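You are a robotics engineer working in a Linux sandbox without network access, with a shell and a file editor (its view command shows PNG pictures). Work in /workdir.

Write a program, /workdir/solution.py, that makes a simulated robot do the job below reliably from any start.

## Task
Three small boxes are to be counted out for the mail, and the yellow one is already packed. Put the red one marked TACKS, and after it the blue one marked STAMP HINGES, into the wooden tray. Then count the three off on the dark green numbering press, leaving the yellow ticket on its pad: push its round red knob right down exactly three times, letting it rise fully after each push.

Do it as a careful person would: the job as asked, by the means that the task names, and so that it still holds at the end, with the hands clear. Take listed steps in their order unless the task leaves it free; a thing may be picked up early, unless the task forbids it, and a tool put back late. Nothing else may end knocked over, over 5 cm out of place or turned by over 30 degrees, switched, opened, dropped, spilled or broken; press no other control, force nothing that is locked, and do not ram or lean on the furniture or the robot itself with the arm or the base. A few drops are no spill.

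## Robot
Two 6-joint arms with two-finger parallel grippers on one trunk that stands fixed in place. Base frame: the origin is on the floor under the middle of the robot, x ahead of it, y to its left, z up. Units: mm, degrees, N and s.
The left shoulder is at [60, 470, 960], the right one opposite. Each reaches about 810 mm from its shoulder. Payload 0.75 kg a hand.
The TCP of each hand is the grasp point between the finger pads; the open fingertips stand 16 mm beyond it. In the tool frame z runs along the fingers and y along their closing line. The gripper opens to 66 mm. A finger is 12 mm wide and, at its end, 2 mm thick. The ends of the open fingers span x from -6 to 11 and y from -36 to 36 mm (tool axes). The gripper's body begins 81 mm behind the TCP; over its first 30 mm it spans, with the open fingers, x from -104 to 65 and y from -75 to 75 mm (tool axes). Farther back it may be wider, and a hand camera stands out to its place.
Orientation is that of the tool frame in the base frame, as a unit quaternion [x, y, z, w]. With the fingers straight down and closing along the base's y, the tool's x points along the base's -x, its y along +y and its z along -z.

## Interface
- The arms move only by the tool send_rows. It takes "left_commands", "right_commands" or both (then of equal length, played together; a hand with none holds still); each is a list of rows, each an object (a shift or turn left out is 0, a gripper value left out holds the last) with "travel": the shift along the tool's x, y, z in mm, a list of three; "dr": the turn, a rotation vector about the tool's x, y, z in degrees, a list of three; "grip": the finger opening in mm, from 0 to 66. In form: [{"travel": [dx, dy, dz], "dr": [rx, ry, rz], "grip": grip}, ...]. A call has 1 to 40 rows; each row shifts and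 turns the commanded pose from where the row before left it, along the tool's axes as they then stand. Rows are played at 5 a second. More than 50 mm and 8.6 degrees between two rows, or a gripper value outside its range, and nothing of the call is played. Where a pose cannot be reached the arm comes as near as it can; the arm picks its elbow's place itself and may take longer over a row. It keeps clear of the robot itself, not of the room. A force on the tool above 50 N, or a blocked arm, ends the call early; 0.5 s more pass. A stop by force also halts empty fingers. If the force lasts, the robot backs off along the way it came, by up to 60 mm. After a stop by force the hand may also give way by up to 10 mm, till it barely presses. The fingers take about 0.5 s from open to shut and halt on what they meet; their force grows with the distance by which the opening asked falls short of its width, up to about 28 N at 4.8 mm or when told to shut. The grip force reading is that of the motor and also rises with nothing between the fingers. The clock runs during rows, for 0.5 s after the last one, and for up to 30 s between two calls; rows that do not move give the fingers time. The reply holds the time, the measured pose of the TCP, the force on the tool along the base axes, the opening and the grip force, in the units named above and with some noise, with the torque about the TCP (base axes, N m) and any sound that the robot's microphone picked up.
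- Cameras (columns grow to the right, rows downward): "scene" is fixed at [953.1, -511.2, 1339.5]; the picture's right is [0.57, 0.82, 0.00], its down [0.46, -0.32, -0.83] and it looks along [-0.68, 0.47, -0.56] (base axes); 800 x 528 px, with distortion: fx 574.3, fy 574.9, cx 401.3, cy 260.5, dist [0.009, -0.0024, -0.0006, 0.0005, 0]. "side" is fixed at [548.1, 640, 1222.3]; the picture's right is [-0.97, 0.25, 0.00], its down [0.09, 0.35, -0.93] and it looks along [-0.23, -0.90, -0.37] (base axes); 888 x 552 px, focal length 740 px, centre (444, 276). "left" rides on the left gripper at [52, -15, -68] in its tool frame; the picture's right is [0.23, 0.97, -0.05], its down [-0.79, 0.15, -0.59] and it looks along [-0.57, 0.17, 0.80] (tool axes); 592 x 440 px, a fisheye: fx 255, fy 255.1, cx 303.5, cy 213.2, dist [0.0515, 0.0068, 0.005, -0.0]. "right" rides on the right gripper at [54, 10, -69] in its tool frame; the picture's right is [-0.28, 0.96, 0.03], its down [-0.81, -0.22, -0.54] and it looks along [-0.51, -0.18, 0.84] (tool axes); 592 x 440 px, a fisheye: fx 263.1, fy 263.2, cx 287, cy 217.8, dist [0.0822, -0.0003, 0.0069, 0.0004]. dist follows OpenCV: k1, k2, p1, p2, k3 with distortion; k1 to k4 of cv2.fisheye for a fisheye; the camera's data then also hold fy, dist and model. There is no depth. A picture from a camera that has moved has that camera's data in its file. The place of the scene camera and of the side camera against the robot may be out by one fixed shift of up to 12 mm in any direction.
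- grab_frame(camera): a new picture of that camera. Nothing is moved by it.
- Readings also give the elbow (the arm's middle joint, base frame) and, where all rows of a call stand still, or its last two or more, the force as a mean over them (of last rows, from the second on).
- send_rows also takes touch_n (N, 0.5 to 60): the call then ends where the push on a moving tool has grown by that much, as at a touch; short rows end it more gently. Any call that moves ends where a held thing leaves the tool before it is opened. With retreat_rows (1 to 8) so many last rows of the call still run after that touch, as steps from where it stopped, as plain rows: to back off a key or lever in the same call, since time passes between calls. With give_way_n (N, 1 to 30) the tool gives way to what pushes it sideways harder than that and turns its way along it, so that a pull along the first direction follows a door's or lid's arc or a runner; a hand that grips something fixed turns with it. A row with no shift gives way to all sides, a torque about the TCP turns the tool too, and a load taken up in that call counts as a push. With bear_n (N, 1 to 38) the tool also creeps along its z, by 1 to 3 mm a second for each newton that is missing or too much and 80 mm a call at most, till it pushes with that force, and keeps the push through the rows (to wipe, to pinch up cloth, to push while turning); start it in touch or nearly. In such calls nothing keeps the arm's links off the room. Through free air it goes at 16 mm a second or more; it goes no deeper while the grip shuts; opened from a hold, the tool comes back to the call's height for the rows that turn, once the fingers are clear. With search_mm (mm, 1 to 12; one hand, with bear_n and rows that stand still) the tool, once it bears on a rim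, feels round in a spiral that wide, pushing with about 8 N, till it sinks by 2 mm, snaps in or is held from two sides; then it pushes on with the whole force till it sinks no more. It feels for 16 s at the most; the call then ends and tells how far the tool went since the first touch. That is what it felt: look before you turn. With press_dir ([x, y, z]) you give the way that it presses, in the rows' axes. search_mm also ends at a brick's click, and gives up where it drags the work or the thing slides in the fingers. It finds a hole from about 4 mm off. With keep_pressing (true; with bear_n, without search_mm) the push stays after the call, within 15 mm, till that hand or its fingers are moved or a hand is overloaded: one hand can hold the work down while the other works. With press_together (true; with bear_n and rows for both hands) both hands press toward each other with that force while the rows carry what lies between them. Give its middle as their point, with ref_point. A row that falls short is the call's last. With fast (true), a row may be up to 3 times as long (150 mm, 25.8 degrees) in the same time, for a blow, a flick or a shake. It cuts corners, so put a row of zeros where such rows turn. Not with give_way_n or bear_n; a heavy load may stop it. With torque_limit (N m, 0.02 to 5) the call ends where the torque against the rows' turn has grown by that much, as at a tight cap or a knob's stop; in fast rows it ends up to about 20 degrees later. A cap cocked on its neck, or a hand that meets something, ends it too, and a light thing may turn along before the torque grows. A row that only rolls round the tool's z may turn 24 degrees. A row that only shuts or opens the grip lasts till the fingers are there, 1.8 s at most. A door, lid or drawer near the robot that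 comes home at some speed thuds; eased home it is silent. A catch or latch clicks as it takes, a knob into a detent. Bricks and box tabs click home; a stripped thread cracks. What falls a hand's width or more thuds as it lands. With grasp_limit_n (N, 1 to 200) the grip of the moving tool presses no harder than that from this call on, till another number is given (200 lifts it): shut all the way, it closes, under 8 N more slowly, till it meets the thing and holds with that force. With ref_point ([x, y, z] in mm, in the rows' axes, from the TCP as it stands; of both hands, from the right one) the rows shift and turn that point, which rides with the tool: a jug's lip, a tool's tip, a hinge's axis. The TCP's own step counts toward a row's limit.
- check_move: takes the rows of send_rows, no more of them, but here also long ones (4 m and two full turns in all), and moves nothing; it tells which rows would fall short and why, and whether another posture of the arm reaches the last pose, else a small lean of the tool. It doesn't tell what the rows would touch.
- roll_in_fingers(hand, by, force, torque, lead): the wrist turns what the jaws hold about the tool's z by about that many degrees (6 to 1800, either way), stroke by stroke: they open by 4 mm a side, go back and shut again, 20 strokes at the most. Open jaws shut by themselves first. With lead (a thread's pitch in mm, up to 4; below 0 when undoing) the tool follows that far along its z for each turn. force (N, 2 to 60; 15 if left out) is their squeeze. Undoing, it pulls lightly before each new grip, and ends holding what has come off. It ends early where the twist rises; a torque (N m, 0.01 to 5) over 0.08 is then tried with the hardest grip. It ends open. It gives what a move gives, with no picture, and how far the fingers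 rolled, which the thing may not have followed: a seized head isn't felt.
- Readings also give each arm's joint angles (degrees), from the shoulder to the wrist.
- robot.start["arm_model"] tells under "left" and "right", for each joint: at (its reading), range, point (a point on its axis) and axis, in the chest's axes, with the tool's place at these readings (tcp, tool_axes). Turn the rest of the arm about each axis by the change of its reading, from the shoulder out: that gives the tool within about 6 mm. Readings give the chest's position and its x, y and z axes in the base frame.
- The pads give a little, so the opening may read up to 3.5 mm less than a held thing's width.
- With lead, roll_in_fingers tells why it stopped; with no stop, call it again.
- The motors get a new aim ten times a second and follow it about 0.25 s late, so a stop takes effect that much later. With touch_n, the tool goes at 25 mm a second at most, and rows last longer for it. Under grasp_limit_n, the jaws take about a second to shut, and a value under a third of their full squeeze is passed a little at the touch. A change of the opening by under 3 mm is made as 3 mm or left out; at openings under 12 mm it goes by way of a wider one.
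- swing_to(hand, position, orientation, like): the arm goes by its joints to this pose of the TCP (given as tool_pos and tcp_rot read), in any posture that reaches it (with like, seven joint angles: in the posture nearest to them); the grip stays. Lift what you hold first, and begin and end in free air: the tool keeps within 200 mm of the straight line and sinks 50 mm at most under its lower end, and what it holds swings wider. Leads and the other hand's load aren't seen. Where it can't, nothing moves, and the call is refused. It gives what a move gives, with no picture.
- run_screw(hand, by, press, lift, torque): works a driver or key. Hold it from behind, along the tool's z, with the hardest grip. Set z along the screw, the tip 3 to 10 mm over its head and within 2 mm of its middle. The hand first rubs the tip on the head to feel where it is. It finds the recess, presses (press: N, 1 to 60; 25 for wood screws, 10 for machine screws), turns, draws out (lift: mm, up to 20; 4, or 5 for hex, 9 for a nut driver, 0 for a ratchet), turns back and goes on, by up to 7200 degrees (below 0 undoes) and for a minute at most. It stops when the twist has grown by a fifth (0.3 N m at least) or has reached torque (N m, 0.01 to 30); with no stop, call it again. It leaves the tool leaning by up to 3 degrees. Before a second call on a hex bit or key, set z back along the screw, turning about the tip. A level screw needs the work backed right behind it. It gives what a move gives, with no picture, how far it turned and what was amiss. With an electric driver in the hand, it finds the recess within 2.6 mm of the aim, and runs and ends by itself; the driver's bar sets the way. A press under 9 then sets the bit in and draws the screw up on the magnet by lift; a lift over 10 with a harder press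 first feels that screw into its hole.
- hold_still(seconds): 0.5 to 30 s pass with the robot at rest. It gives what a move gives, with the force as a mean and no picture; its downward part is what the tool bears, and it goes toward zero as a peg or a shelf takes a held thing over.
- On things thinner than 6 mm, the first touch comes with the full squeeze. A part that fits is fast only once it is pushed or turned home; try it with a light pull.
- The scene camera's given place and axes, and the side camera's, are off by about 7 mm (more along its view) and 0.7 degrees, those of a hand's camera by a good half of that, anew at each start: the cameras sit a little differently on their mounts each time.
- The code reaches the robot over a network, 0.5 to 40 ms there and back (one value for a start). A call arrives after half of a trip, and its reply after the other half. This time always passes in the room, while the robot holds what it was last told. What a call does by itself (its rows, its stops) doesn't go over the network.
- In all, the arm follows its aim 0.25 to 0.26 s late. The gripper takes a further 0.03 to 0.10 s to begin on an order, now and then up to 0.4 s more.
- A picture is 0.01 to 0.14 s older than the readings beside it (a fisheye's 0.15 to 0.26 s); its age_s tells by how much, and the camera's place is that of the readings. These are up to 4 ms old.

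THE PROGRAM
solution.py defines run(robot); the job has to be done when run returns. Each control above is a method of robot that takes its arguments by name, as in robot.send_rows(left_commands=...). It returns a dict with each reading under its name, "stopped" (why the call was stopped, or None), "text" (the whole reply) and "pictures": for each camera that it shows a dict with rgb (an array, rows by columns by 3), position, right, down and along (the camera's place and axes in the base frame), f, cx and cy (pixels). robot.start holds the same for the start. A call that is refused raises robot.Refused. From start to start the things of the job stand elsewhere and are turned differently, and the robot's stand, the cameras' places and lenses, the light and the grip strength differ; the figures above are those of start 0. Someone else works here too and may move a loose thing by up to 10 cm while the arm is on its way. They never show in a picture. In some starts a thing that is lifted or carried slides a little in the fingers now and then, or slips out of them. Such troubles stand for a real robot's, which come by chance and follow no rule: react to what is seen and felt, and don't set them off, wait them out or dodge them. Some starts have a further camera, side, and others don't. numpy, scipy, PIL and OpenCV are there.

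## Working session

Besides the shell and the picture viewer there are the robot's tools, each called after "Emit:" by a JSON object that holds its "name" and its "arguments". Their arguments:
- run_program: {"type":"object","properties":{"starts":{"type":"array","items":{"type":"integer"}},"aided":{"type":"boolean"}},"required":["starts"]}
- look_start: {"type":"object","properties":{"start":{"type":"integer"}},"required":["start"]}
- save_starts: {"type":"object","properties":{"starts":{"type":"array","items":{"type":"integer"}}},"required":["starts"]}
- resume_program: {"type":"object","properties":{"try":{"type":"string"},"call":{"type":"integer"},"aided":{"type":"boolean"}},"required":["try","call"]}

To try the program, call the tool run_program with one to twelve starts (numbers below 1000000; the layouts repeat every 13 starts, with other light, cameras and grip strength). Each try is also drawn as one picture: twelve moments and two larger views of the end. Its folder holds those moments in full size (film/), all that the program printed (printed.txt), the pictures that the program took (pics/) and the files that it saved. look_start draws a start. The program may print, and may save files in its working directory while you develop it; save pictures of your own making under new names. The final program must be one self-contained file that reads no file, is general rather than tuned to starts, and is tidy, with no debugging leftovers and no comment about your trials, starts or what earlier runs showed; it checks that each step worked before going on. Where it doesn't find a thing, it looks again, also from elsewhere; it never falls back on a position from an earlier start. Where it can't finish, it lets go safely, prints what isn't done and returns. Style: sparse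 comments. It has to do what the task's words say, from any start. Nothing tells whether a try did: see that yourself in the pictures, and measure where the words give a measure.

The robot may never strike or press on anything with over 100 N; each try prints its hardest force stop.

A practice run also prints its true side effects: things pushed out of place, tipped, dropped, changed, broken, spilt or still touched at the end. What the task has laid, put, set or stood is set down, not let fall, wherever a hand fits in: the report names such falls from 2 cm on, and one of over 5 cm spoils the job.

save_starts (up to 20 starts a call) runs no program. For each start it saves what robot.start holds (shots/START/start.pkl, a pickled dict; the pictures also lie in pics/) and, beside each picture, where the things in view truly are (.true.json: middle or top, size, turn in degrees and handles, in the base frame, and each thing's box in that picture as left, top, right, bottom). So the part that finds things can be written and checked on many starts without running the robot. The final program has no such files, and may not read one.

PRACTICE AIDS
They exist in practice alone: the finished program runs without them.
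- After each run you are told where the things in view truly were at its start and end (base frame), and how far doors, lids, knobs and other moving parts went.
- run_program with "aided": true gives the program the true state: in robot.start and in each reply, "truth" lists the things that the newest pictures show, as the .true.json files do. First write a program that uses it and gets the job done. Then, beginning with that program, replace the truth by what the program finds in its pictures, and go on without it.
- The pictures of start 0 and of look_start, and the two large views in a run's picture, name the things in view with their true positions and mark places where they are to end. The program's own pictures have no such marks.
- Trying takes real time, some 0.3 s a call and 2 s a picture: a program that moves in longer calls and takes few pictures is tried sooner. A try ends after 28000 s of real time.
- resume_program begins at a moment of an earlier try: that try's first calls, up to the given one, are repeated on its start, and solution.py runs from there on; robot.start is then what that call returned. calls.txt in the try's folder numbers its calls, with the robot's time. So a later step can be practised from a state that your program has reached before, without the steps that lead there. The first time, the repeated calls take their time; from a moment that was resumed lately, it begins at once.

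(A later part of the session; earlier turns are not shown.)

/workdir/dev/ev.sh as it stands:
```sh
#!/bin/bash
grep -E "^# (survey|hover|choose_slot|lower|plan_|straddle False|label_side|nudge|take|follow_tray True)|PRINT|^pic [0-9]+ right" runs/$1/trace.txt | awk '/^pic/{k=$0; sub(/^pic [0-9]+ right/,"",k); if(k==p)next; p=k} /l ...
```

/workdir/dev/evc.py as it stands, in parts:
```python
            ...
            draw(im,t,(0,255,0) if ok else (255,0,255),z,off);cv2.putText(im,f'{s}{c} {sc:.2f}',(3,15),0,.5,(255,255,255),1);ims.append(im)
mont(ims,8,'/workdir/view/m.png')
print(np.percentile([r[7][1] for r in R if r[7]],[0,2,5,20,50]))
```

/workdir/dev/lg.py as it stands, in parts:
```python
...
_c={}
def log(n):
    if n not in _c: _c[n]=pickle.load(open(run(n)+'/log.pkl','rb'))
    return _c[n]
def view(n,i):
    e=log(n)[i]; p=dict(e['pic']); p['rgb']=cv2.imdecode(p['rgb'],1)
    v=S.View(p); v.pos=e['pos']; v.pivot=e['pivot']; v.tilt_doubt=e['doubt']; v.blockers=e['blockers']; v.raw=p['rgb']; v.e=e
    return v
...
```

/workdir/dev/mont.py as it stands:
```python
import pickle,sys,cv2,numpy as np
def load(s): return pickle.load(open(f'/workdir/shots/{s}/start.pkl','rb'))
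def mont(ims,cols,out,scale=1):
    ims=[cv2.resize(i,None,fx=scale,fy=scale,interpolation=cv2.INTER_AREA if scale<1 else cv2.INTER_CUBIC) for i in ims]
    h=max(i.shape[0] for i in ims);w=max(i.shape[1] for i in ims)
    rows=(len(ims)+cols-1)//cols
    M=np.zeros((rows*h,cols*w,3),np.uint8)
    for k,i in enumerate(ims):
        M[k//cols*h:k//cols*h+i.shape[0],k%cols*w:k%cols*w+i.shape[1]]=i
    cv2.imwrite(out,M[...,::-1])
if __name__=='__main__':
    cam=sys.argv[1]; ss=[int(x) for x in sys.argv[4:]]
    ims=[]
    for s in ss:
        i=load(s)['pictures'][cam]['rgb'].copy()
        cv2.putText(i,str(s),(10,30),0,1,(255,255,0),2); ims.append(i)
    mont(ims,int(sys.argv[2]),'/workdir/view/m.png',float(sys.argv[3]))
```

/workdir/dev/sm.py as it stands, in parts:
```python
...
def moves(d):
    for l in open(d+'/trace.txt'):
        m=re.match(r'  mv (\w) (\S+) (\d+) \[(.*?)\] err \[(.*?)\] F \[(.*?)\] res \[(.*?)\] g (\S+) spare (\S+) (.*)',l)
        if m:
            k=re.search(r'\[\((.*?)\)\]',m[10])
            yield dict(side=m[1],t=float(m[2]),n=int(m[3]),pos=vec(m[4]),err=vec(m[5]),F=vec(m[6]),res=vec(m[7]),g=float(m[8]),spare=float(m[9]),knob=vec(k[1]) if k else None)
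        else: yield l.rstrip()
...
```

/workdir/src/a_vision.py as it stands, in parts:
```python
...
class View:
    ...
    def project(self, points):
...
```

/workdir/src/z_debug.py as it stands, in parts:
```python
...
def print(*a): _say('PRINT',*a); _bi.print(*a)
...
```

Emit:
{"name": "run_program", "arguments": {"starts": [100,101,102,103,104,105,106,107,108,109,110,111], "aided": true}}

```text
start 100: the program ran to its end; ended at 171 s after 193 calls; force stops 0; side effects: none; picture: runs/015_start100/film.png
truly, at the start (base frame, mm): supply box middle [320.0, -290.0, 751.0], turned -28.0 degrees; outgoing mail tray top [441.0, -102.0, 738.0], turned 177.0 degrees; supply box middle [571.0, -301.0, 751.0], turned 138.0 degrees; numbering press knob middle [442.0, 149.0, 809.0], turned to -0.0 degrees (shut 0.0, open 18.0); lot ticket middle [413.0, 155.0, 747.0], turned 169.0 degrees; supply box middle [491.0, -9.0, 755.0], turned 177.0 degrees; numbering press middle [446.0, 148.0, 777.0], turned -101.0 degrees; outgoing mail tray middle [441.0, -102.0, 751.0], turned 177.0 degrees
truly, at the end (base frame, mm): supply box middle [432.0, -74.0, 755.0], turned -2.0 degrees; outgoing mail tray top [442.0, -102.0, 738.0], turned 178.0 degrees; supply box middle [478.0, -161.0, 755.0], turned 178.0 degrees; numbering press knob middle [439.0, 150.0, 809.0], turned to -0.0 degrees (shut 0.0, open 18.0); lot ticket middle [410.0, 155.0, 747.0], turned 169.0 degrees; bookplate card middle [574.0, 406.0, 735.0], turned -126.0 degrees; numbering press middle [442.0, 149.0, 777.0], turned -101.0 degrees
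truly, parts that move: numbering press knob turns from 0 (shut) to 18 (open) degrees: -0 at the start, -0 to 16.8 on the way, -0 at the end; desk right top drawer slides from 0 (shut) to 360 (open) mm: 0 at the start, 0 to 0 on the way, 0 at the end; desk right second drawer slides from 0 (shut) to 360 (open) mm: 0 at the start, 0 to 0 on the way, 0 at the end; postage printer print key slides from 0 (shut) to 3 (open) mm: -0 at the start, -0 to -0 on the way, -0 at the end
Done: both boxes packed and the knob pushed three times.

start 101: the program ran to its end; ended at 185 s after 214 calls; force stops 0; side effects: none; picture: runs/015_start101/film.png
truly, at the start (base frame, mm): supply box middle [352.0, -236.0, 753.0], turned 171.0 degrees; outgoing mail tray top [442.0, -56.0, 740.0], turned 175.0 degrees; supply box middle [567.0, -338.0, 753.0], turned 80.0 degrees; numbering press knob middle [472.0, 209.0, 811.0], turned to -0.0 degrees (shut 0.0, open 18.0); supply box middle [496.0, 35.0, 757.0], turned 175.0 degrees; lot ticket middle [455.0, 184.0, 748.0], turned -126.0 degrees; outgoing mail tray middle [442.0, -56.0, 753.0], turned 175.0 degrees; numbering press middle [474.0, 212.0, 779.0], turned -36.0 degrees; receipt card middle [632.0, 84.0, 736.0], turned -69.0 degrees; void stamp middle [701.0, 122.0, 775.0], turned -98.0 degrees; ink pad middle [649.0, -82.0, 743.0], turned -85.0 degrees
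truly, at the end (base frame, mm): supply box middle [459.0, -120.0, 757.0], turned -170.0 degrees; outgoing mail tray top [443.0, -56.0, 740.0], turned 175.0 degrees; supply box middle [430.0, -38.0, 757.0], turned 8.0 degrees; numbering press knob middle [473.0, 217.0, 811.0], turned to -0.0 degrees (shut 0.0, open 18.0); numbering press middle [475.0, 220.0, 779.0], turned -36.0 degrees; lot ticket middle [456.0, 193.0, 748.0], turned -126.0 degrees; bookplate card middle [540.0, 480.0, 736.0], turned -79.0 degrees
truly, parts that move: numbering press knob turns from 0 (shut) to 18 (open) degrees: -0 at the start, -0 to 16.8 on the way, -0 at the end; desk right top drawer slides from 0 (shut) to 360 (open) mm: 0 at the start, 0 to 0 on the way, 0 at the end; desk right second drawer slides from 0 (shut) to 360 (open) mm: 0 at the start, 0 to 0 on the way, 0 at the end; postal scale tare key slides from 0 (shut) to 3 (open) mm: -0 at the start, -0 to -0 on the way, -0 at the end
red box: it is no longer under the hand
Done: both boxes packed and the knob pushed three times.

start 102: the program ran to its end; ended at 240 s after 256 calls; force stops 0; side effects: none; picture: runs/015_start102/film.png
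truly, at the start (base frame, mm): supply box middle [297.0, -353.0, 743.0], turned 9.0 degrees; outgoing mail tray top [351.0, -70.0, 729.0], turned -173.0 degrees; supply box middle [505.0, -276.0, 743.0], turned -1.0 degrees; numbering press knob middle [359.0, 196.0, 800.0], turned to -0.0 degrees (shut 0.0, open 18.0); supply box middle [384.0, 30.0, 747.0], turned -173.0 degrees; outgoing mail tray middle [351.0, -70.0, 743.0], turned -173.0 degrees; lot ticket middle [329.0, 195.0, 738.0], turned -178.0 degrees; numbering press middle [362.0, 196.0, 768.0], turned -88.0 degrees; china bell middle [646.0, -204.0, 775.0], turned 23.0 degrees; receipt card middle [526.0, 91.0, 726.0], turned -62.0 degrees; ink pad middle [558.0, -81.0, 732.0], turned -50.0 degrees
truly, at the end (base frame, mm): supply box middle [326.0, -52.0, 747.0], turned 50.0 degrees; outgoing mail tray top [350.0, -70.0, 729.0], turned -173.0 degrees; supply box middle [320.0, -137.0, 747.0], turned 79.0 degrees; numbering press knob middle [359.0, 196.0, 800.0], turned to -0.0 degrees (shut 0.0, open 18.0); bookplate card middle [446.0, 497.0, 726.0], turned -61.0 degrees; lot ticket middle [329.0, 195.0, 738.0], turned -178.0 degrees; numbering press middle [362.0, 196.0, 768.0], turned -88.0 degrees; small parcel middle [558.0, 290.0, 755.0], turned -89.0 degrees
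truly, parts that move: numbering press knob turns from 0 (shut) to 18 (open) degrees: -0 at the start, -0 to 16.8 on the way, -0 at the end; desk right top drawer slides from 0 (shut) to 360 (open) mm: 47.6 at the start, 47.6 to 47.6 on the way, 47.6 at the end; postage printer print key slides from 0 (shut) to 3 (open) mm: -0 at the start, -0 to -0 on the way, -0 at the end; postal scale tare key slides from 0 (shut) to 3 (open) mm: -0 at the start, -0 to -0 on the way, -0 at the end
red box: it is no longer under the hand
blue box: stopped in row 8 (right hand): the held thing left the tool; the commanded pose is now the measured one
Done: both boxes packed and the knob pushed three times.

start 103: the program ran to its end; ended at 198 s after 224 calls; force stops 0; side effects: none; picture: runs/015_start103/film.png
truly, at the start (base frame, mm): supply box middle [472.0, -324.0, 755.0], turned -98.0 degrees; outgoing mail tray top [495.0, -101.0, 741.0], turned -179.0 degrees; supply box middle [649.0, -304.0, 755.0], turned 68.0 degrees; numbering press knob middle [495.0, 126.0, 812.0], turned to -0.0 degrees (shut 0.0, open 18.0); lot ticket middle [466.0, 125.0, 750.0], turned -178.0 degrees; numbering press middle [499.0, 126.0, 780.0], turned -88.0 degrees; supply box middle [538.0, -5.0, 759.0], turned -179.0 degrees; outgoing mail tray middle [495.0, -101.0, 755.0], turned -179.0 degrees; receipt card middle [666.0, 8.0, 738.0], turned -79.0 degrees; small parcel middle [674.0, 227.0, 767.0], turned -93.0 degrees
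truly, at the end (base frame, mm): supply box middle [479.0, -86.0, 759.0], turned -135.0 degrees; outgoing mail tray top [495.0, -100.0, 741.0], turned -179.0 degrees; supply box middle [544.0, -156.0, 759.0], turned 59.0 degrees; numbering press knob middle [500.0, 119.0, 812.0], turned to -0.0 degrees (shut 0.0, open 18.0); bookplate card middle [612.0, 399.0, 738.0], turned -83.0 degrees
truly, parts that move: numbering press knob turns from 0 (shut) to 18 (open) degrees: -0 at the start, -0 to 16.8 on the way, -0 at the end; desk right top drawer slides from 0 (shut) to 360 (open) mm: 0 at the start, 0 to 0 on the way, 0 at the end; postal scale tare key slides from 0 (shut) to 3 (open) mm: -0 at the start, -0 to -0 on the way, -0 at the end; desk right second drawer slides from 0 (shut) to 360 (open) mm: 36.8 at the start, 36.8 to 36.8 on the way, 36.8 at the end; postage printer print key slides from 0 (shut) to 3 (open) mm: -0 at the start, -0 to -0 on the way, -0 at the end
Done: both boxes packed and the knob pushed three times.

start 104: the program ran to its end; ended at 161 s after 182 calls; force stops 0; side effects: none; picture: runs/015_start104/film.png
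truly, at the start (base frame, mm): supply box middle [392.0, -358.0, 744.0], turned -36.0 degrees; outgoing mail tray top [468.0, -169.0, 730.0], turned 173.0 degrees; supply box middle [540.0, -369.0, 744.0], turned 80.0 degrees; numbering press knob middle [505.0, 105.0, 801.0], turned to -0.0 degrees (shut 0.0, open 18.0); lot ticket middle [476.0, 101.0, 739.0], turned -174.0 degrees; supply box middle [525.0, -81.0, 748.0], turned 173.0 degrees; numbering press middle [509.0, 105.0, 769.0], turned -84.0 degrees; outgoing mail tray middle [468.0, -169.0, 744.0], turned 173.0 degrees; receipt card middle [694.0, 14.0, 727.0], turned -54.0 degrees
truly, at the end (base frame, mm): supply box middle [455.0, -124.0, 748.0], turned 38.0 degrees; outgoing mail tray top [468.0, -169.0, 730.0], turned 173.0 degrees; supply box middle [487.0, -213.0, 748.0], turned -7.0 degrees; numbering press knob middle [500.0, 102.0, 801.0], turned to -0.0 degrees (shut 0.0, open 18.0); outgoing mail tray middle [468.0, -169.0, 744.0], turned 173.0 degrees; bookplate card middle [595.0, 392.0, 727.0], turned -114.0 degrees
truly, parts that move: numbering press knob turns from 0 (shut) to 18 (open) degrees: -0 at the start, -0 to 16.8 on the way, -0 at the end; desk right top drawer slides from 0 (shut) to 360 (open) mm: 0 at the start, 0 to 0 on the way, 0 at the end; desk right second drawer slides from 0 (shut) to 360 (open) mm: 47.5 at the start, 47.5 to 47.5 on the way, 47.5 at the end; postal scale tare key slides from 0 (shut) to 3 (open) mm: -0 at the start, -0 to -0 on the way, -0 at the end
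Done: both boxes packed and the knob pushed three times.

start 105: the program ran to its end; ended at 247 s after 269 calls; force stops 0; side effects: none; picture: runs/015_start105/film.png
truly, at the start (base frame, mm): supply box middle [324.0, -172.0, 741.0], turned -95.0 degrees; outgoing mail tray top [502.0, 17.0, 727.0], turned -165.0 degrees; supply box middle [629.0, -237.0, 741.0], turned -3.0 degrees; numbering press knob middle [498.0, 267.0, 798.0], turned to -0.0 degrees (shut 0.0, open 18.0); lot ticket middle [468.0, 263.0, 736.0], turned -174.0 degrees; supply box middle [521.0, 120.0, 745.0], turned -165.0 degrees; numbering press middle [501.0, 267.0, 766.0], turned -84.0 degrees; outgoing mail tray middle [502.0, 17.0, 741.0], turned -165.0 degrees; receipt card middle [644.0, 189.0, 724.0], turned -87.0 degrees
truly, at the end (base frame, mm): supply box middle [480.0, 41.0, 745.0], turned -122.0 degrees; outgoing mail tray top [503.0, 18.0, 727.0], turned -165.0 degrees; supply box middle [539.0, -26.0, 745.0], turned 29.0 degrees; numbering press knob middle [498.0, 266.0, 798.0], turned to -0.0 degrees (shut 0.0, open 18.0); lot ticket middle [468.0, 263.0, 736.0], turned -174.0 degrees; numbering press middle [501.0, 267.0, 766.0], turned -84.0 degrees
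truly, parts that move: numbering press knob turns from 0 (shut) to 18 (open) degrees: -0 at the start, -0 to 16.8 on the way, -0 at the end; desk right top drawer slides from 0 (shut) to 360 (open) mm: 0 at the start, 0 to 0 on the way, 0 at the end; desk right second drawer slides from 0 (shut) to 360 (open) mm: 0 at the start, 0 to 0 on the way, 0 at the end; postal scale tare key slides from 0 (shut) to 3 (open) mm: -0 at the start, -0 to -0 on the way, -0 at the end; postage printer print key slides from 0 (shut) to 3 (open) mm: -0 at the start, -0 to -0 on the way, -0 at the end
red box: it is no longer under the hand
red box: stopped in row 5 (right hand): the held thing left the tool; the commanded pose is now the measured one
Done: both boxes packed and the knob pushed three times.

start 106: the program ran to its end; ended at 178 s after 194 calls; force stops 0; side effects: none; picture: runs/015_start106/film.png
truly, at the start (base frame, mm): supply box middle [342.0, -356.0, 742.0], turned 146.0 degrees; outgoing mail tray top [423.0, -128.0, 728.0], turned -166.0 degrees; supply box middle [570.0, -387.0, 742.0], turned 95.0 degrees; numbering press knob middle [476.0, 146.0, 800.0], turned to -0.0 degrees (shut 0.0, open 18.0); supply box middle [445.0, -25.0, 746.0], turned -166.0 degrees; outgoing mail tray middle [423.0, -128.0, 742.0], turned -166.0 degrees; lot ticket middle [451.0, 131.0, 737.0], turned -149.0 degrees; numbering press middle [479.0, 148.0, 767.0], turned -59.0 degrees
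truly, at the end (base frame, mm): supply box middle [402.0, -103.0, 746.0], turned -77.0 degrees; outgoing mail tray top [423.0, -128.0, 728.0], turned -166.0 degrees; supply box middle [484.0, -176.0, 746.0], turned 13.0 degrees; numbering press knob middle [478.0, 144.0, 800.0], turned to -0.0 degrees (shut 0.0, open 18.0); bookplate card middle [585.0, 404.0, 725.0], turned -70.0 degrees; outgoing mail tray middle [423.0, -128.0, 742.0], turned -166.0 degrees; lot ticket middle [453.0, 129.0, 737.0], turned -149.0 degrees; numbering press middle [482.0, 146.0, 767.0], turned -59.0 degrees
truly, parts that move: numbering press knob turns from 0 (shut) to 18 (open) degrees: -0 at the start, -0 to 16.8 on the way, -0 at the end; desk right top drawer slides from 0 (shut) to 360 (open) mm: 0 at the start, 0 to 0 on the way, 0 at the end; desk right second drawer slides from 0 (shut) to 360 (open) mm: 0 at the start, 0 to 0 on the way, 0 at the end; postal scale tare key slides from 0 (shut) to 3 (open) mm: -0 at the start, -0 to -0 on the way, -0 at the end; postage printer print key slides from 0 (shut) to 3 (open) mm: -0 at the start, -0 to -0 on the way, -0 at the end
Done: both boxes packed and the knob pushed three times.

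start 107: the program ran to its end; ended at 202 s after 227 calls; force stops 0; side effects: none; picture: runs/015_start107/film.png
truly, at the start (base frame, mm): supply box middle [348.0, -383.0, 745.0], turned -121.0 degrees; outgoing mail tray top [433.0, -163.0, 732.0], turned -166.0 degrees; supply box middle [595.0, -327.0, 745.0], turned -9.0 degrees; numbering press knob middle [473.0, 102.0, 803.0], turned to -0.0 degrees (shut 0.0, open 18.0); supply box middle [454.0, -60.0, 749.0], turned -166.0 degrees; lot ticket middle [443.0, 103.0, 741.0], turned 178.0 degrees; outgoing mail tray middle [433.0, -163.0, 745.0], turned -166.0 degrees; numbering press middle [477.0, 102.0, 771.0], turned -92.0 degrees
truly, at the end (base frame, mm): supply box middle [417.0, -134.0, 749.0], turned -121.0 degrees; outgoing mail tray top [433.0, -163.0, 732.0], turned -166.0 degrees; supply box middle [466.0, -213.0, 749.0], turned 14.0 degrees; numbering press knob middle [477.0, 93.0, 803.0], turned to -0.0 degrees (shut 0.0, open 18.0); outgoing mail tray middle [433.0, -163.0, 745.0], turned -166.0 degrees; bookplate card middle [596.0, 419.0, 729.0], turned -94.0 degrees
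truly, parts that move: numbering press knob turns from 0 (shut) to 18 (open) degrees: -0 at the start, -0 to 16.8 on the way, -0 at the end; desk right top drawer slides from 0 (shut) to 360 (open) mm: 0 at the start, 0 to 0 on the way, 0 at the end; postal scale tare key slides from 0 (shut) to 3 (open) mm: -0 at the start, -0 to -0 on the way, -0 at the end; desk right second drawer slides from 0 (shut) to 360 (open) mm: 0 at the start, 0 to 0 on the way, 0 at the end; postage printer print key slides from 0 (shut) to 3 (open) mm: -0 at the start, -0 to -0 on the way, -0 at the end
red box: it is no longer under the hand
Done: both boxes packed and the knob pushed three times.

start 108: the program ran to its end; ended at 166 s after 188 calls; force stops 0; side effects: none; picture: runs/015_start108/film.png
truly, at the start (base frame, mm): supply box middle [386.0, -344.0, 756.0], turned 39.0 degrees; outgoing mail tray top [415.0, -105.0, 742.0], turned -172.0 degrees; supply box middle [501.0, -308.0, 756.0], turned -68.0 degrees; numbering press knob middle [435.0, 157.0, 813.0], turned to -0.0 degrees (shut 0.0, open 18.0); supply box middle [446.0, -5.0, 760.0], turned -172.0 degrees; lot ticket middle [406.0, 156.0, 751.0], turned -178.0 degrees; numbering press middle [439.0, 157.0, 781.0], turned -88.0 degrees; outgoing mail tray middle [415.0, -105.0, 756.0], turned -172.0 degrees; receipt card middle [571.0, 48.0, 739.0], turned -91.0 degrees
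truly, at the end (base frame, mm): supply box middle [392.0, -90.0, 760.0], turned 67.0 degrees; outgoing mail tray top [415.0, -105.0, 742.0], turned -172.0 degrees; supply box middle [450.0, -165.0, 760.0], turned 23.0 degrees; numbering press knob middle [435.0, 157.0, 813.0], turned to -0.0 degrees (shut 0.0, open 18.0); bookplate card middle [518.0, 444.0, 739.0], turned -148.0 degrees; lot ticket middle [405.0, 156.0, 751.0], turned -178.0 degrees; numbering press middle [438.0, 157.0, 781.0], turned -88.0 degrees; boxed video tape middle [663.0, -400.0, 833.0], turned -111.0 degrees; outgoing mail tray middle [415.0, -105.0, 756.0], turned -172.0 degrees
truly, parts that move: numbering press knob turns from 0 (shut) to 18 (open) degrees: -0 at the start, -0 to 16.8 on the way, -0 at the end; desk right top drawer slides from 0 (shut) to 360 (open) mm: 34.2 at the start, 34.2 to 34.2 on the way, 34.2 at the end; desk right second drawer slides from 0 (shut) to 360 (open) mm: 0 at the start, 0 to 0 on the way, 0 at the end
Done: both boxes packed and the knob pushed three times.

start 109: the program ran to its end; ended at 224 s after 244 calls; force stops 0; side effects: none; picture: runs/015_start109/film.png
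truly, at the start (base frame, mm): supply box middle [639.0, -257.0, 739.0], turned -81.0 degrees; outgoing mail tray top [460.0, -96.0, 726.0], turned 179.0 degrees; supply box middle [499.0, -349.0, 739.0], turned -72.0 degrees; numbering press knob middle [466.0, 178.0, 797.0], turned to -0.0 degrees (shut 0.0, open 18.0); lot ticket middle [439.0, 166.0, 735.0], turned -156.0 degrees; supply box middle [507.0, -2.0, 743.0], turned 179.0 degrees; outgoing mail tray middle [460.0, -96.0, 739.0], turned 179.0 degrees; numbering press middle [470.0, 179.0, 765.0], turned -66.0 degrees
truly, at the end (base frame, mm): supply box middle [442.0, -65.0, 743.0], turned 178.0 degrees; outgoing mail tray top [460.0, -96.0, 726.0], turned 179.0 degrees; supply box middle [465.0, -153.0, 743.0], turned -1.0 degrees; numbering press knob middle [466.0, 178.0, 797.0], turned to -0.0 degrees (shut 0.0, open 18.0); bookplate card middle [558.0, 440.0, 723.0], turned -67.0 degrees; lot ticket middle [439.0, 166.0, 735.0], turned -156.0 degrees; numbering press middle [470.0, 179.0, 765.0], turned -66.0 degrees
truly, parts that move: numbering press knob turns from 0 (shut) to 18 (open) degrees: -0 at the start, -0 to 16.8 on the way, -0 at the end; desk right top drawer slides from 0 (shut) to 360 (open) mm: 0 at the start, 0 to 0 on the way, 0 at the end; postage printer print key slides from 0 (shut) to 3 (open) mm: -0 at the start, -0 to -0 on the way, -0 at the end; postal scale tare key slides from 0 (shut) to 3 (open) mm: -0 at the start, -0 to -0 on the way, -0 at the end; desk right second drawer slides from 0 (shut) to 360 (open) mm: 37.4 at the start, 37.4 to 37.4 on the way, 37.4 at the end
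red box: it is no longer under the hand
red box: it had to be drawn nearer
Done: both boxes packed and the knob pushed three times.

start 110: the program ran to its end; ended at 177 s after 198 calls; force stops 0; side effects: none; picture: runs/015_start110/film.png
truly, at the start (base frame, mm): supply box middle [425.0, -307.0, 740.0], turned -161.0 degrees; outgoing mail tray top [385.0, -26.0, 726.0], turned -180.0 degrees; supply box middle [310.0, -364.0, 740.0], turned 150.0 degrees; numbering press knob middle [411.0, 203.0, 797.0], turned to -0.0 degrees (shut 0.0, open 18.0); book middle [653.0, -305.0, 840.0], turned -150.0 degrees; supply box middle [429.0, 69.0, 744.0], turned -180.0 degrees; outgoing mail tray middle [385.0, -26.0, 740.0], turned -180.0 degrees; lot ticket middle [381.0, 205.0, 735.0], turned 178.0 degrees; numbering press middle [414.0, 203.0, 765.0], turned -92.0 degrees; receipt card middle [570.0, 79.0, 723.0], turned -69.0 degrees
truly, at the end (base frame, mm): supply box middle [403.0, -75.0, 744.0], turned -164.0 degrees; outgoing mail tray top [385.0, -26.0, 726.0], turned -180.0 degrees; supply box middle [350.0, 2.0, 744.0], turned -75.0 degrees; numbering press knob middle [411.0, 203.0, 797.0], turned to -0.0 degrees (shut 0.0, open 18.0); lot ticket middle [382.0, 204.0, 735.0], turned 178.0 degrees; numbering press middle [415.0, 203.0, 765.0], turned -92.0 degrees; bookplate card middle [538.0, 464.0, 723.0], turned -65.0 degrees; book middle [653.0, -305.0, 840.0], turned -150.0 degrees; small parcel middle [614.0, 273.0, 752.0], turned -106.0 degrees
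truly, parts that move: numbering press knob turns from 0 (shut) to 18 (open) degrees: -0 at the start, -0 to 16.8 on the way, -0 at the end; desk right top drawer slides from 0 (shut) to 360 (open) mm: 0 at the start, 0 to 0 on the way, 0 at the end; desk right second drawer slides from 0 (shut) to 360 (open) mm: 31.9 at the start, 31.9 to 31.9 on the way, 31.9 at the end; postal scale tare key slides from 0 (shut) to 3 (open) mm: -0 at the start, -0 to -0 on the way, -0 at the end
Done: both boxes packed and the knob pushed three times.

start 111: the program ran to its end; ended at 173 s after 196 calls; force stops 0; side effects: none; picture: runs/015_start111/film.png
truly, at the start (base frame, mm): supply box middle [336.0, -98.0, 739.0], turned 90.0 degrees; outgoing mail tray top [467.0, 37.0, 725.0], turned -174.0 degrees; supply box middle [423.0, -226.0, 739.0], turned -73.0 degrees; numbering press knob middle [498.0, 285.0, 796.0], turned to -0.0 degrees (shut 0.0, open 18.0); supply box middle [501.0, 136.0, 743.0], turned -174.0 degrees; outgoing mail tray middle [467.0, 37.0, 739.0], turned -174.0 degrees; lot ticket middle [469.0, 279.0, 734.0], turned -168.0 degrees; numbering press middle [502.0, 285.0, 764.0], turned -78.0 degrees; receipt card middle [660.0, 157.0, 722.0], turned -109.0 degrees
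truly, at the end (base frame, mm): supply box middle [468.0, -22.0, 743.0], turned 22.0 degrees; outgoing mail tray top [467.0, 37.0, 725.0], turned -174.0 degrees; supply box middle [445.0, 71.0, 743.0], turned -129.0 degrees; numbering press knob middle [498.0, 285.0, 796.0], turned to -0.0 degrees (shut 0.0, open 18.0); lot ticket middle [470.0, 279.0, 734.0], turned -168.0 degrees; numbering press middle [502.0, 285.0, 764.0], turned -78.0 degrees
truly, parts that move: numbering press knob turns from 0 (shut) to 18 (open) degrees: -0 at the start, -0 to 16.8 on the way, -0 at the end; desk right top drawer slides from 0 (shut) to 360 (open) mm: 0 at the start, 0 to 0 on the way, 0 at the end; desk right second drawer slides from 0 (shut) to 360 (open) mm: 0 at the start, 0 to 0 on the way, 0 at the end; postal scale tare key slides from 0 (shut) to 3 (open) mm: -0 at the start, -0 to -0 on the way, -0 at the end
blue box: it is no longer under the hand
Done: both boxes packed and the knob pushed three times.
```

```bash
cd /workdir && python3 dev/sm.py 015 | sed -E 's/\[[0-9. ]+\]( \||$)/\1/g; s/k\(\(([0-9.]+)\),\)/k\1/g'; cat dev/sm.py; grep -c "out of reach" runs/015*/trace.txt | tr '\n' ' '; grep -B4 -A0 "PRINT.*stopped" runs/015*/trace.txt | cut -c1-120
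```

```text
015_start100 res [-0. -1. -4.] [5. 4. 8.] touch ['-0.4', '-0.3'] cpu 9.5
    3 d19.6 F28 L22 felt[-1.  0.  1.] k16.8 | d19.5 F31 L25 felt[-2.  0.  0.] k16.8 | d19.7 F32 L28 felt[-0.  0.  0.] k16.8
015_start101 res [-1.  0. -4.] [5. 4. 7.] touch ['-0.7', '1.9'] cpu 11.
    3 d20.6 F29 L22 felt-- k16.8 | d19.6 F26 L20 felt-- k16.8 | d20.0 F22 L18 felt[-3. -4. -2.] k16.8
015_start102 res [ 1.  1. -0.] [5. 4. 7.] touch ['4.6', '7.0'] cpu 20.
    3 d18.5 F41 L37 felt[-1.  0. -0.] k16.8 | d18.3 F43 L37 felt[-2. -0. -1.] k16.8 | d17.9 F41 L37 felt[-2.  0. -2.] k16.8
015_start103 res [ 1.  0. -4.] [ 8.  4. 11.] touch ['-0.2', '1.1'] cpu 9.3
    3 d19.4 F42 L37 felt[1. 0. 2.] k16.8 | d19.4 F39 L35 felt[ 1. -1.  2.] k16.8 | d19.7 F38 L33 felt[1. 0. 2.] k16.8
015_start104 res [-2. -0. -3.] [4. 3. 6.] touch ['5.4', '6.7'] cpu 9.4
    3 d15.9 F24 L10 felt-- k16.8 | d16.2 F22 L10 felt-- k16.8 | d16.4 F23 L10 felt-- k16.8
015_start105 res [1. 1. 0.] [ 5.  5. 12.] touch ['24.2', '23.8', '0.8', '0.5'] cpu 28.
    3 d19.4 F38 L33 felt[-0.  0.  2.] k16.8 | d20.0 F42 L38 felt[-1. -0.  1.] k16.8 | d19.5 F38 L34 felt[0. 1. 1.] k16.8
015_start106 res [-0.  0. -2.] [5. 3. 6.] touch ['-0.4', '-0.2'] cpu 9.3
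    3 d19.2 F26 L19 felt-- k16.8 | d19.0 F23 L18 felt-- k16.8 | d19.3 F24 L16 felt-- k16.8
015_start107 res [-1. -1. -3.] [5. 3. 6.] touch ['0.3', '0.3'] cpu 11.
    3 d19.0 F40 L36 felt[1. 0. 2.] k16.8 | d18.7 F42 L35 felt[ 1. -0.  2.] k16.8 | d18.9 F42 L36 felt[ 2. -0.  2.] k16.8
015_start108 res [-1.  0. -2.] [5. 3. 6.] touch ['-0.7', '5.4'] cpu 9.1
    3 d17.4 F24 L17 felt[-4.  1. -3.] k16.8 | d19.8 F20 L12 felt-- k16.8 | d20.6 F22 L16 felt-- k16.8
015_start109 res [-2. -0. -5.] [ 7.  3. 12.] touch ['-5.8', '5.4'] cpu 19.
    3 d19.5 F19 L12 felt-- k16.8 | d19.1 F21 L14 felt-- k16.8 | d18.8 F26 L19 felt-- k16.8
015_start110 res [ 0. -3. -2.] [5. 4. 7.] touch ['6.0', '3.0'] cpu 8.8
    3 d19.4 F39 L32 felt[ 0. -0. -0.] k16.8 | d19.1 F40 L36 felt[ 0.  0. -1.] k16.8 | d19.6 F42 L38 felt[-1. -0.  0.] k16.8
015_start111 res [-1.  1. -3.] [ 4.  5. 10.] touch ['-2.5', '0.9'] cpu 10.
    3 d18.6 F18 L10 felt-- k16.8 | d18.8 F18 L13 felt-- k16.8 | d19.1 F18 L11 felt-- k16.8
import sys,re,glob,numpy as np
np.set_printoptions(precision=0,suppress=True)
def vec(s): return np.array([float(x) for x in re.findall(r'-?\d+\.?\d*(?:e-?\d+)?',s)])
def moves(d):
    for l in open(d+'/trace.txt'):
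        m=re.match(r'  mv (\w) (\S+) (\d+) \[(.*?)\] err \[(.*?)\] F \[(.*?)\] res \[(.*?)\] g (\S+) spare (\S+) (.*)',l)
        if m:
            k=re.search(r'\[\((.*?)\)\]',m[10])
            yield dict(side=m[1],t=float(m[2]),n=int(m[3]),pos=vec(m[4]),err=vec(m[5]),F=vec(m[6]),res=vec(m[7]),g=float(m[8]),spare=float(m[9]),knob=vec(k[1]) if k else None)
        else: yield l.rstrip()
if __name__=='__main__':
  for d in sorted(sum([glob.glob(f'/workdir/runs/{a}*') for a in sys.argv[1:]],[])):
    L=list(moves(d)); M=[m for m in L if isinstance(m,dict)]
    R=np.array([m['res'] for m in M if m['side']=='r']); 
    out=[d.split('/')[-1],'res',np.median(R,0),R.std(0),'touch',[l.split()[2] for l in L if isinstance(l,str) and 'lower_until' in l],L[-1][:7]]
    print(*out)
    last=None;P=[]
    for l in L:
        if isinstance(l,dict): last=l
        elif l.startswith('# push'):
            m=re.search(r'depth (\S+) sq (\S+) F (\S+) seen \[(.*?)\] felt (None|\[.*?\]) load (\S+) free (\S+)',l)
            P.append(f"d{m[1]} F{m[3]} L{m[6]} felt{'--' if m[5]=='None' else vec(m[5])-vec(m[4])} k{'' if last['knob'] is None else (last['knob'][0],)}{'' if last['knob'] is None else last['knob'][1:3]}".replace('np.float64',''))
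    ks=[m['knob'][0] for m in M if m['knob'] is not None]; n=0;up=True
    for k in ks:
        if up and k>3: n+=1;up=False
        if k<.3: up=True
    print('   ',n if ks else '',' | '.join(P))
runs/015_start100/trace.txt:0 runs/015_start101/trace.txt:0 runs/015_start102/trace.txt:3 runs/015_start103/trace.txt:0 runs/015_start104/trace.txt:0 runs/015_start105/trace.txt:0 runs/015_start106/trace.txt:0 runs/015_start107/trace.txt:0 runs/015_start108/trace.txt:0 runs/015_start109/trace.txt:0 runs/015_start110/trace.txt:0 runs/015_start111/trace.txt:0 runs/015_start102/trace.txt-pic 22 scene 
runs/015_start102/trace.txt-# follow_tray False 
runs/015_start102/trace.txt-# choose_slot ([ 384.1 -123.6  723. ],3.3) 
runs/015_start102/trace.txt-  mv r 84.9 9 [ 407.4 -150.5  816.5] err [ 0.   0.  -3.5] F [1.6 1.9 0.9] res [-1.6 -2.2 -6.
runs/015_start102/trace.txt:PRINT blue box: stopped in row 8 (right hand): the held thing left the tool; the commanded p
--
runs/015_start105/trace.txt-  mv r 54.5 2 [536.3 -31.8 779.1] err [ 0.8  1.9 10.1] F [-3.5 -2.5  7.9] res [-1.9 -2.7 -3.
runs/015_start105/trace.txt-  mv r 55.4 2 [538.5 -30.  778.6] err [ 3.   3.7 19.6] F [-14.8 -14.9  14.5] res [1.1 6.  7.
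runs/015_start105/trace.txt-# lower_until_touch 23.8 
runs/015_start105/trace.txt-  mv r 58.9 5 [530.  -38.9 795.7] err [-0.2 -0.7 -0.4] F [-13.  -13.1   0.1] res [ 7.4 10.1 
runs/015_start105/trace.txt:PRINT red box: stopped in row 5 (right hand): the held thing left the tool; the commanded po
```

```bash
cd /workdir && awk '/# take/{p=1} p{print} /PRINT red box: stopped/{exit}' runs/015_start105/trace.txt | cut -c1-150 | sed -E 's/ +/ /g; s/res \[[^]]*\]//' | grep -v "^pic"; dev/ev.sh 015_start105 | head -24; grep "inspect_tray" runs/015_start105/trace.txt | head -1 | cut -c1-200; echo; grep -B3 -A1 "out of reach" runs/015_start102/trace.txt | cut -c1-330 | sed -E 's/ +/ /g; s/res \[[^]]*\]//; s/, approached as far as the arm can//'
```

```text
# take None 
 mv r 34.9 6 [ 333.2 -237.6 814.2] err [-4. -0.8 -7.6] F [ 4.6 2.9 -11.3]  g 48.6 spare 297 
# follow_tray False 
# choose_slot ([511. -30.4 734.5],26.6) 
 mv r 38.6 13 [509.5 -32.4 823.7] err [-0.9 -1.7 1.9] F [-15. -16.9 0. ]  g 48.6 spare 57 
# follow_tray False 
 mv r 39.6 2 [510.3 -32.3 814.8] err [-0.1 -1.6 3. ] F [-10.2 -10.8 3.4]  g 48.6 spare 55 
 mv r 40.5 2 [511.3 -31.2 806. ] err [ 0.9 -0.5 4.2] F [-4.1 -4.3 3.2]  g 48.6 spare 55 
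 mv r 41.4 2 [511.9 -30.8 796.6] err [ 1.5 -0.1 4.8] F [-2.5 -2.4 5. ]  g 48.6 spare 55 
 mv r 42.3 2 [512.3 -30.5 788. ] err [1.9 0.2 6.2] F [2.1 1.8 5.1]  g 48.6 spare 56 
 mv r 43.2 2 [512.8 -30.2 780.9] err [2.4 0.5 9.1] F [-1.2 -1.6 6.5]  g 48.6 spare 56 
 mv r 44.1 2 [514.4 -29. 779. ] err [ 4. 1.7 17.2] F [-11.8 -12.9 13. ]  g 48.6 spare 56 
# lower_until_touch 24.2 
 mv r 45.6 5 [505.9 -37.5 792.6] err [ -4.5 -6.8 -29.2] F [ 1.7 1.1 -9.9]  g 48.6 spare 55 
 mv r 46.5 2 [506.1 -37.2 809.5] err [ -4.3 -6.5 -29.5] F [ 1.1 0.7 -10.5]  g 48.6 spare 54 
# follow_tray False 
# choose_slot ([536.1 -33.4 734.5],26.6) 
 mv r 48.0 2 [534. -33. 840.7] err [-1.5 0.7 1.7] F [-19.8 -18.1 -0.7]  g 48.6 spare 38 
# follow_tray False 
 mv r 49.0 2 [535.3 -31.5 835.5] err [-0.2 2.2 6.5] F [2. 3.5 5.4]  g 48.6 spare 38 
 mv r 50.0 2 [535.9 -31.6 826.1] err [0.4 2.1 7.1] F [2.1 3.1 5.3]  g 48.6 spare 38 
 mv r 50.9 2 [536.3 -31.4 816.2] err [0.8 2.3 7.2] F [2.1 2.8 4.7]  g 48.6 spare 39 
 mv r 51.8 2 [535.9 -31.7 805.4] err [0.4 2. 6.4] F [2.6 2.5 4.8]  g 48.6 spare 40 
 mv r 52.7 2 [535.7 -31.9 795.8] err [0.2 1.8 6.8] F [2.2 2.5 4.5]  g 48.6 spare 40 
 mv r 53.6 2 [534.8 -32.8 782.4] err [-0.7 0.9 3.4] F [-8.3 -7.4 5.7]  g 48.6 spare 41 
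 mv r 54.5 2 [536.3 -31.8 779.1] err [ 0.8 1.9 10.1] F [-3.5 -2.5 7.9]  g 48.6 spare 41 
 mv r 55.4 2 [538.5 -30. 778.6] err [ 3. 3.7 19.6] F [-14.8 -14.9 14.5]  g 48.6 spare 40 
# lower_until_touch 23.8 
 mv r 58.9 5 [530. -38.9 795.7] err [-0.2 -0.7 -0.4] F [-13. -13.1 0.1]  g 0.0 spare 40 
PRINT red box: stopped in row 5 (right hand): the held thing left the tool; the commanded pose is now the measured one
pic 1 right [([324, -172, 741], -95, 0), ([629, -237, 741], -3, 0)]
# survey <[504 8 727] yaw 16 s 0.72 h 35f pic 2> 
# survey <[ 314 -177 731] yaw 82 s 0.99 h 35fL pic 1> 
# hover_over (<[ 330 -169 724] yaw 81 s 0.98 h 35fL pic 5>,[82 25. 0. ]) 
pic 6 right [([338, -234, 741], -93, 0), ([629, -237, 741], -3, 0)]
PRINT red box: it is no longer under the hand
# survey <[ 329. -241 726] yaw 88 s 0.79 h 35fL pic 7> 
# hover_over (<[ 342 -229 725] yaw 83 s 0.97 h 35fL pic 10>,[88 25. 0. ]) 
# take None 
# choose_slot ([511. -30 734],26.6) 
# lower_until_touch 24 
# choose_slot ([536 -33 734],26.6) 
# lower_until_touch 23 
PRINT red box: stopped in row 5 (right hand): the held thing left the tool; the commanded pose is now the measured one
pic 18 right [([528, -43, 745], -152, 0), ([629, -237, 741], -3, 0)]
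# survey <[515 -48 723] yaw 25 s 0.82 h 75t pic 18> 
# hover_over (<[533 -39 727] yaw 25 s 0.96 h 35fL pic 22>,[25 30. 0. ]) 
# take None 
# choose_slot ([483 41 730],57.0) 
# lower_until_touch 0 
pic 26 right [([483, 38, 745], -120, 0), ([629, -237, 741], -3, 0)]
# survey <[ 624 -246 724] yaw -2 s 0.99 h 35fL pic 28> 
# hover_over (<[ 634 -237 726. ] yaw 174 s 0.98 h 35fL pic 31>,[-2 30. 0. ]) 
# take None 
# inspect_tray None <[505.9  33.9 730.5] yaw 11.6 s 0.88 tilt [-2.1 -0.2] h 35f pic 3>{'yellow': '<[535.  140.6 736. ] yaw 12.9 s 0.75 tilt [ 0. -0.] h 35f pic 3>'}{'scene': '<[495.9   5.8 729.9] yaw 

# lower_until_touch 7.0 
 mv r 141.2 1 [ 318.1 -135.8 778.1] err [4.3 1.3 1.1] F [0.2 0.1 2. ]  g 33.8 spare 217 
 mv r 142.4 2 [ 317. -136.3 777. ] err [3.2 0.8 0. ] F [1.5 3.9 0.9]  g 46.1 spare 217 
 mv r 143.7 6 [ 299.6 -133.6 785.3] err [ 0. 0. -12.5] F [ 3.4 10.2 -10.9]  g 46.1 spare 219 {'right hand out of reach': "row 4 (row 4: the arm would meet the robot's body; short by 5.0 mm and 0.0 degrees)"}
 mv r 144.9 2 [ 299.1 -133.8 786.2] err [ -0.5 -0.2 -11.6] F [ 3.4 10. -8.1]  g 65.9 spare 218 
 mv r 145.6 3 [ 299.1 -134.1 789.5] err [ 0. 0. -11.8] F [ 4.3 10.6 -9.9]  g 65.9 spare 219 {'right hand out of reach': "row 1 (row 1: the arm would meet the robot's body; short by 8.0 mm and 0.0 degrees)"}
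 mv r 146.4 2 [ 299.1 -134.1 789.5] err [ 0. 0. -11.8] F [ 4.7 9.9 -10. ]  g 65.9 spare 219 {'right hand out of reach': "row 1 (row 1: the arm would meet the robot's body; short by 10.0 mm and 0.0 degrees)"}
 mv r 147.3 2 [ 299.3 -133.7 809.7] err [ 0.2 0.4 -11.6] F [ 4.6 11.6 -9.7]  g 65.9 spare 219 
```

```bash
cd /workdir && export OMP_NUM_THREADS=1; python3 - <<'E'
import sys; sys.path.insert(0,'dev')
from lg import *
n='015_start105'; ims=[]
for i in range(11,19):
    v=view(n,i); e=v.e
    if e['cam']!='scene': continue
    p=np.array(e['read']['right_tool_pos']); c=v.project(p[None])[0]
    im=cv2.resize(cv2.getRectSubPix(v.raw,(110,90),(float(c[0]),float(c[1]))),None,fx=3,fy=3,interpolation=cv2.INTER_CUBIC)
    cv2.putText(im,str(i),(4,14),0,.5,(255,255,0),1); ims.append(im)
    print(i,e['read']['time_s'],p,[(b['centre'],b['yaw'],b['tilt']) for b in e['truth'] if b['name']=='supply box'][:1])
mont(ims,3,'view/m.png')
E
```

```text
12 34.9 [ 333.2 -237.6  814.2] [([330.0, -241.0, 781.0], -93.0, 1)]
13 38.6 [509.5 -32.4 823.7] [([507.0, -36.0, 788.0], -151.0, 4)]
14 46.5 [506.1 -37.2 809.5] [([502.0, -41.0, 776.0], -151.0, 1)]
15 48.0 [534.  -33.  840.7] [([531.0, -36.0, 807.0], -151.0, 2)]
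16 62.1 [527.7 -41.3 838.7] [([528.0, -43.0, 745.0], -152.0, 0)]
```

View /workdir/view/m.png

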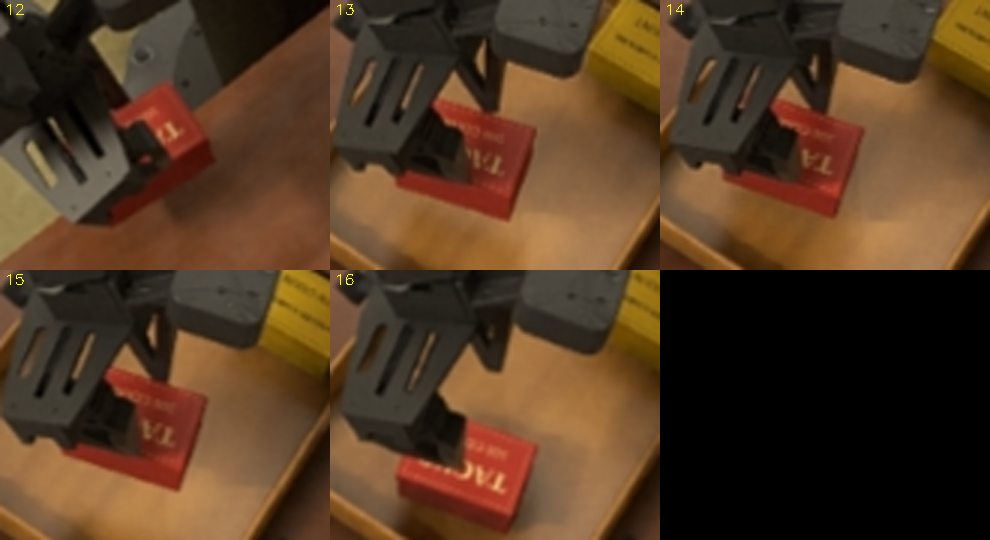

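```bash
cd /workdir && grep -m1 -B9 "# take" runs/015_start105/trace.txt | cut -c1-150 | sed -E 's/ +/ /g; s/res \[[^]]*\]//'; python3 - <<'E'
import sys,glob; sys.path.insert(0,'dev')
from lg import *
for d in sorted(glob.glob('runs/01[45]*')+glob.glob('runs/00[89]*')):
    n=d.split('/')[1]; out=[]
    for i,e in enumerate(log(n)):
        r=e['read']
        if e['cam']=='scene' and 25<r['right_grip_width']<58 and e['truth']:
            p=np.array(r['right_tool_pos']); bs=[b for b in e['truth'] if b['name']=='supply box']
            b=min(bs,key=lambda b:np.linalg.norm(b['centre']-p),default=None)
            if b and np.linalg.norm(b['centre']-p)<60: out.append(f"{p[2]-b['centre'][2]:.0f}/{b['tilt']}")
    print(n,*out)
    import lg; lg._c.clear()
E
```

```text
# sight_box <[ 340. -233.1 723.3] yaw 83.0 s 0.92 tilt [-0.4 0.2] h 35fL pic 11> 
 mv r 26.6 1 [ 341.8 -229. 796.9] err [-0.7 0.2 4.3] F [-8.4 -5.5 6.4]  g 66.0 spare 292 
 mv r 27.5 2 [ 343.6 -228. 788.4] err [2.4 4. 6.8] F [2.1 1.4 6.8]  g 66.0 spare 292 
 mv r 28.4 2 [ 341.4 -231.4 777.9] err [2.7 4.1 7.3] F [2.9 0.6 5.6]  g 66.0 spare 296 
 mv r 29.3 2 [ 340.7 -232.7 766.7] err [3. 3.9 7.1] F [2.9 0.6 6.4]  g 66.0 spare 297 
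 mv r 30.2 2 [ 340. -232.9 755.6] err [2.8 3.9 7. ] F [1.2 0.1 5.8]  g 66.0 spare 297 
 mv r 30.9 1 [ 339.2 -233.3 751.3] err [2. 3.5 6.3] F [-1.8 -2.5 6.4]  g 66.0 spare 297 
# straddle True 
 mv r 32.6 2 [ 339.6 -233.7 750.8] err [2.4 3.1 5.8] F [-3.1 -0.7 4. ]  g 48.9 spare 297 
# take None 
008_start1 10/2 10/1 8/2 11/3
008_start2 8/2 7/1 8/3 7/1
008_start3 10/2 11/1 11/3 13/4
008_start4 11/2 10/1 7/3 6/1
008_start5 20/0 20/20 9/3 9/2 7/2 10/4
008_start6 10/2 12/1 10/2 13/4
009_start0 11/2 11/1 8/2 16/1
009_start10 8/2 8/1 6/2 13/9
009_start11 9/2 9/1 9/2 18/1
009_start12 9/3 8/5 4/95 10/84
009_start5 12/103 11/89 8/2 8/2
009_start7 14/2 12/3 14/2 14/3
009_start8 8/2 8/2 8/2 16/2
009_start9 9/2 9/2 8/3 7/2
014_start13 8/2 13/92 14/45 10/3 10/2 14/2
014_start14 13/2 14/88 12/46 7/2 5/3 5/4
014_start3 8/2 14/90 9/46 8/3 15/89 10/45
014_start6 10/2 17/89 12/46 10/2 6/2 7/0
015_start100 8/2 8/1 8/2 8/2
015_start101 7/2 6/1 7/2 10/4
015_start102 11/1 12/2 10/2 20/89 17/45
015_start103 7/2 6/3 4/2 4/6
015_start104 8/2 14/4 8/2 16/4
015_start105 33/1 36/4 34/1 34/2 9/3 10/1 8/2 8/1
015_start106 9/2 9/2 9/3 8/5
015_start107 10/2 11/0 8/2 8/1
015_start108 7/3 12/1
015_start109 9/2 14/3 7/2 13/1
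015_start110 10/2 12/1 9/2 12/4
015_start111 17/2 15/3 15/2 15/3
```

```bash
cd /workdir && python3 - <<'E'
import sys,glob,re; sys.path.insert(0,'dev')
from sm import *
for d in ['015_start104','015_start102','015_start103','015_start111','014_start14','015_start108']:
    L=list(moves('runs/'+d)); out=[]; last=None
    for l in L:
        if isinstance(l,dict): last=l
        elif l.startswith('# step'):
            dep=float(re.search(r'depth (\S+)',l)[1])
            if dep>-6: out.append(f"{dep:.1f}/{last['F'][2]:.0f}/{last['knob'][0]:.1f}")
        elif l.startswith('# push'): break
    print(d,*out)
E
```

```text
015_start104 -2.4/5/1.0 2.6/4/5.4 13.1/3/14.5 15.9/4/16.8 15.8/4/16.8 16.0/10/16.8 15.9/12/16.8 15.9/15/16.8
015_start102 -3.0/6/-0.0 0.2/11/-0.0 -0.0/17/0.0 0.8/23/0.7 3.8/24/3.7 7.5/25/7.2 11.2/26/10.6 14.6/28/13.6 18.4/31/16.8 18.5/40/16.8
015_start103 -1.7/2/-0.0 -1.8/3/-0.0 -1.7/6/-0.0 -1.9/8/-0.0 -1.9/12/-0.0 -0.0/14/-0.0 -0.0/16/-0.0 -0.1/18/-0.0 0.2/23/0.2 1.6/25/1.5 5.0/26/4.5 9.0/28/8.2 13.0/28/11.4 16.2/30/14.4 19.5/31/16.6 19.6/35/16.8 19.7/37/16.8 19.4/41/16.8
015_start111 -3.7/-1/-0.0 -0.2/1/0.4 3.9/2/4.2 7.8/0/7.9 11.6/1/11.1 15.8/0/14.7 18.6/3/16.8 18.6/5/16.8 18.6/10/16.8
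014_start14 -0.4/-2/-0.0 -0.5/0/-0.0 -0.5/2/-0.0 -0.5/8/-0.0 -0.3/9/-0.0 -0.3/13/-0.0 -0.1/16/0.1 1.6/20/1.5 4.3/22/3.8 7.3/21/6.7 10.4/22/9.2 13.8/25/12.0 17.4/26/14.9 20.0/30/16.8 20.2/35/16.8 20.3/41/16.8
015_start108 -2.6/-2/-0.0 0.9/-1/-0.0 0.9/2/-0.0 1.0/6/0.0 2.9/9/1.8 4.9/7/6.3 10.0/5/11.0 13.6/6/13.9 16.6/8/16.2 17.3/11/16.8 17.4/14/16.8 17.4/19/16.8
```

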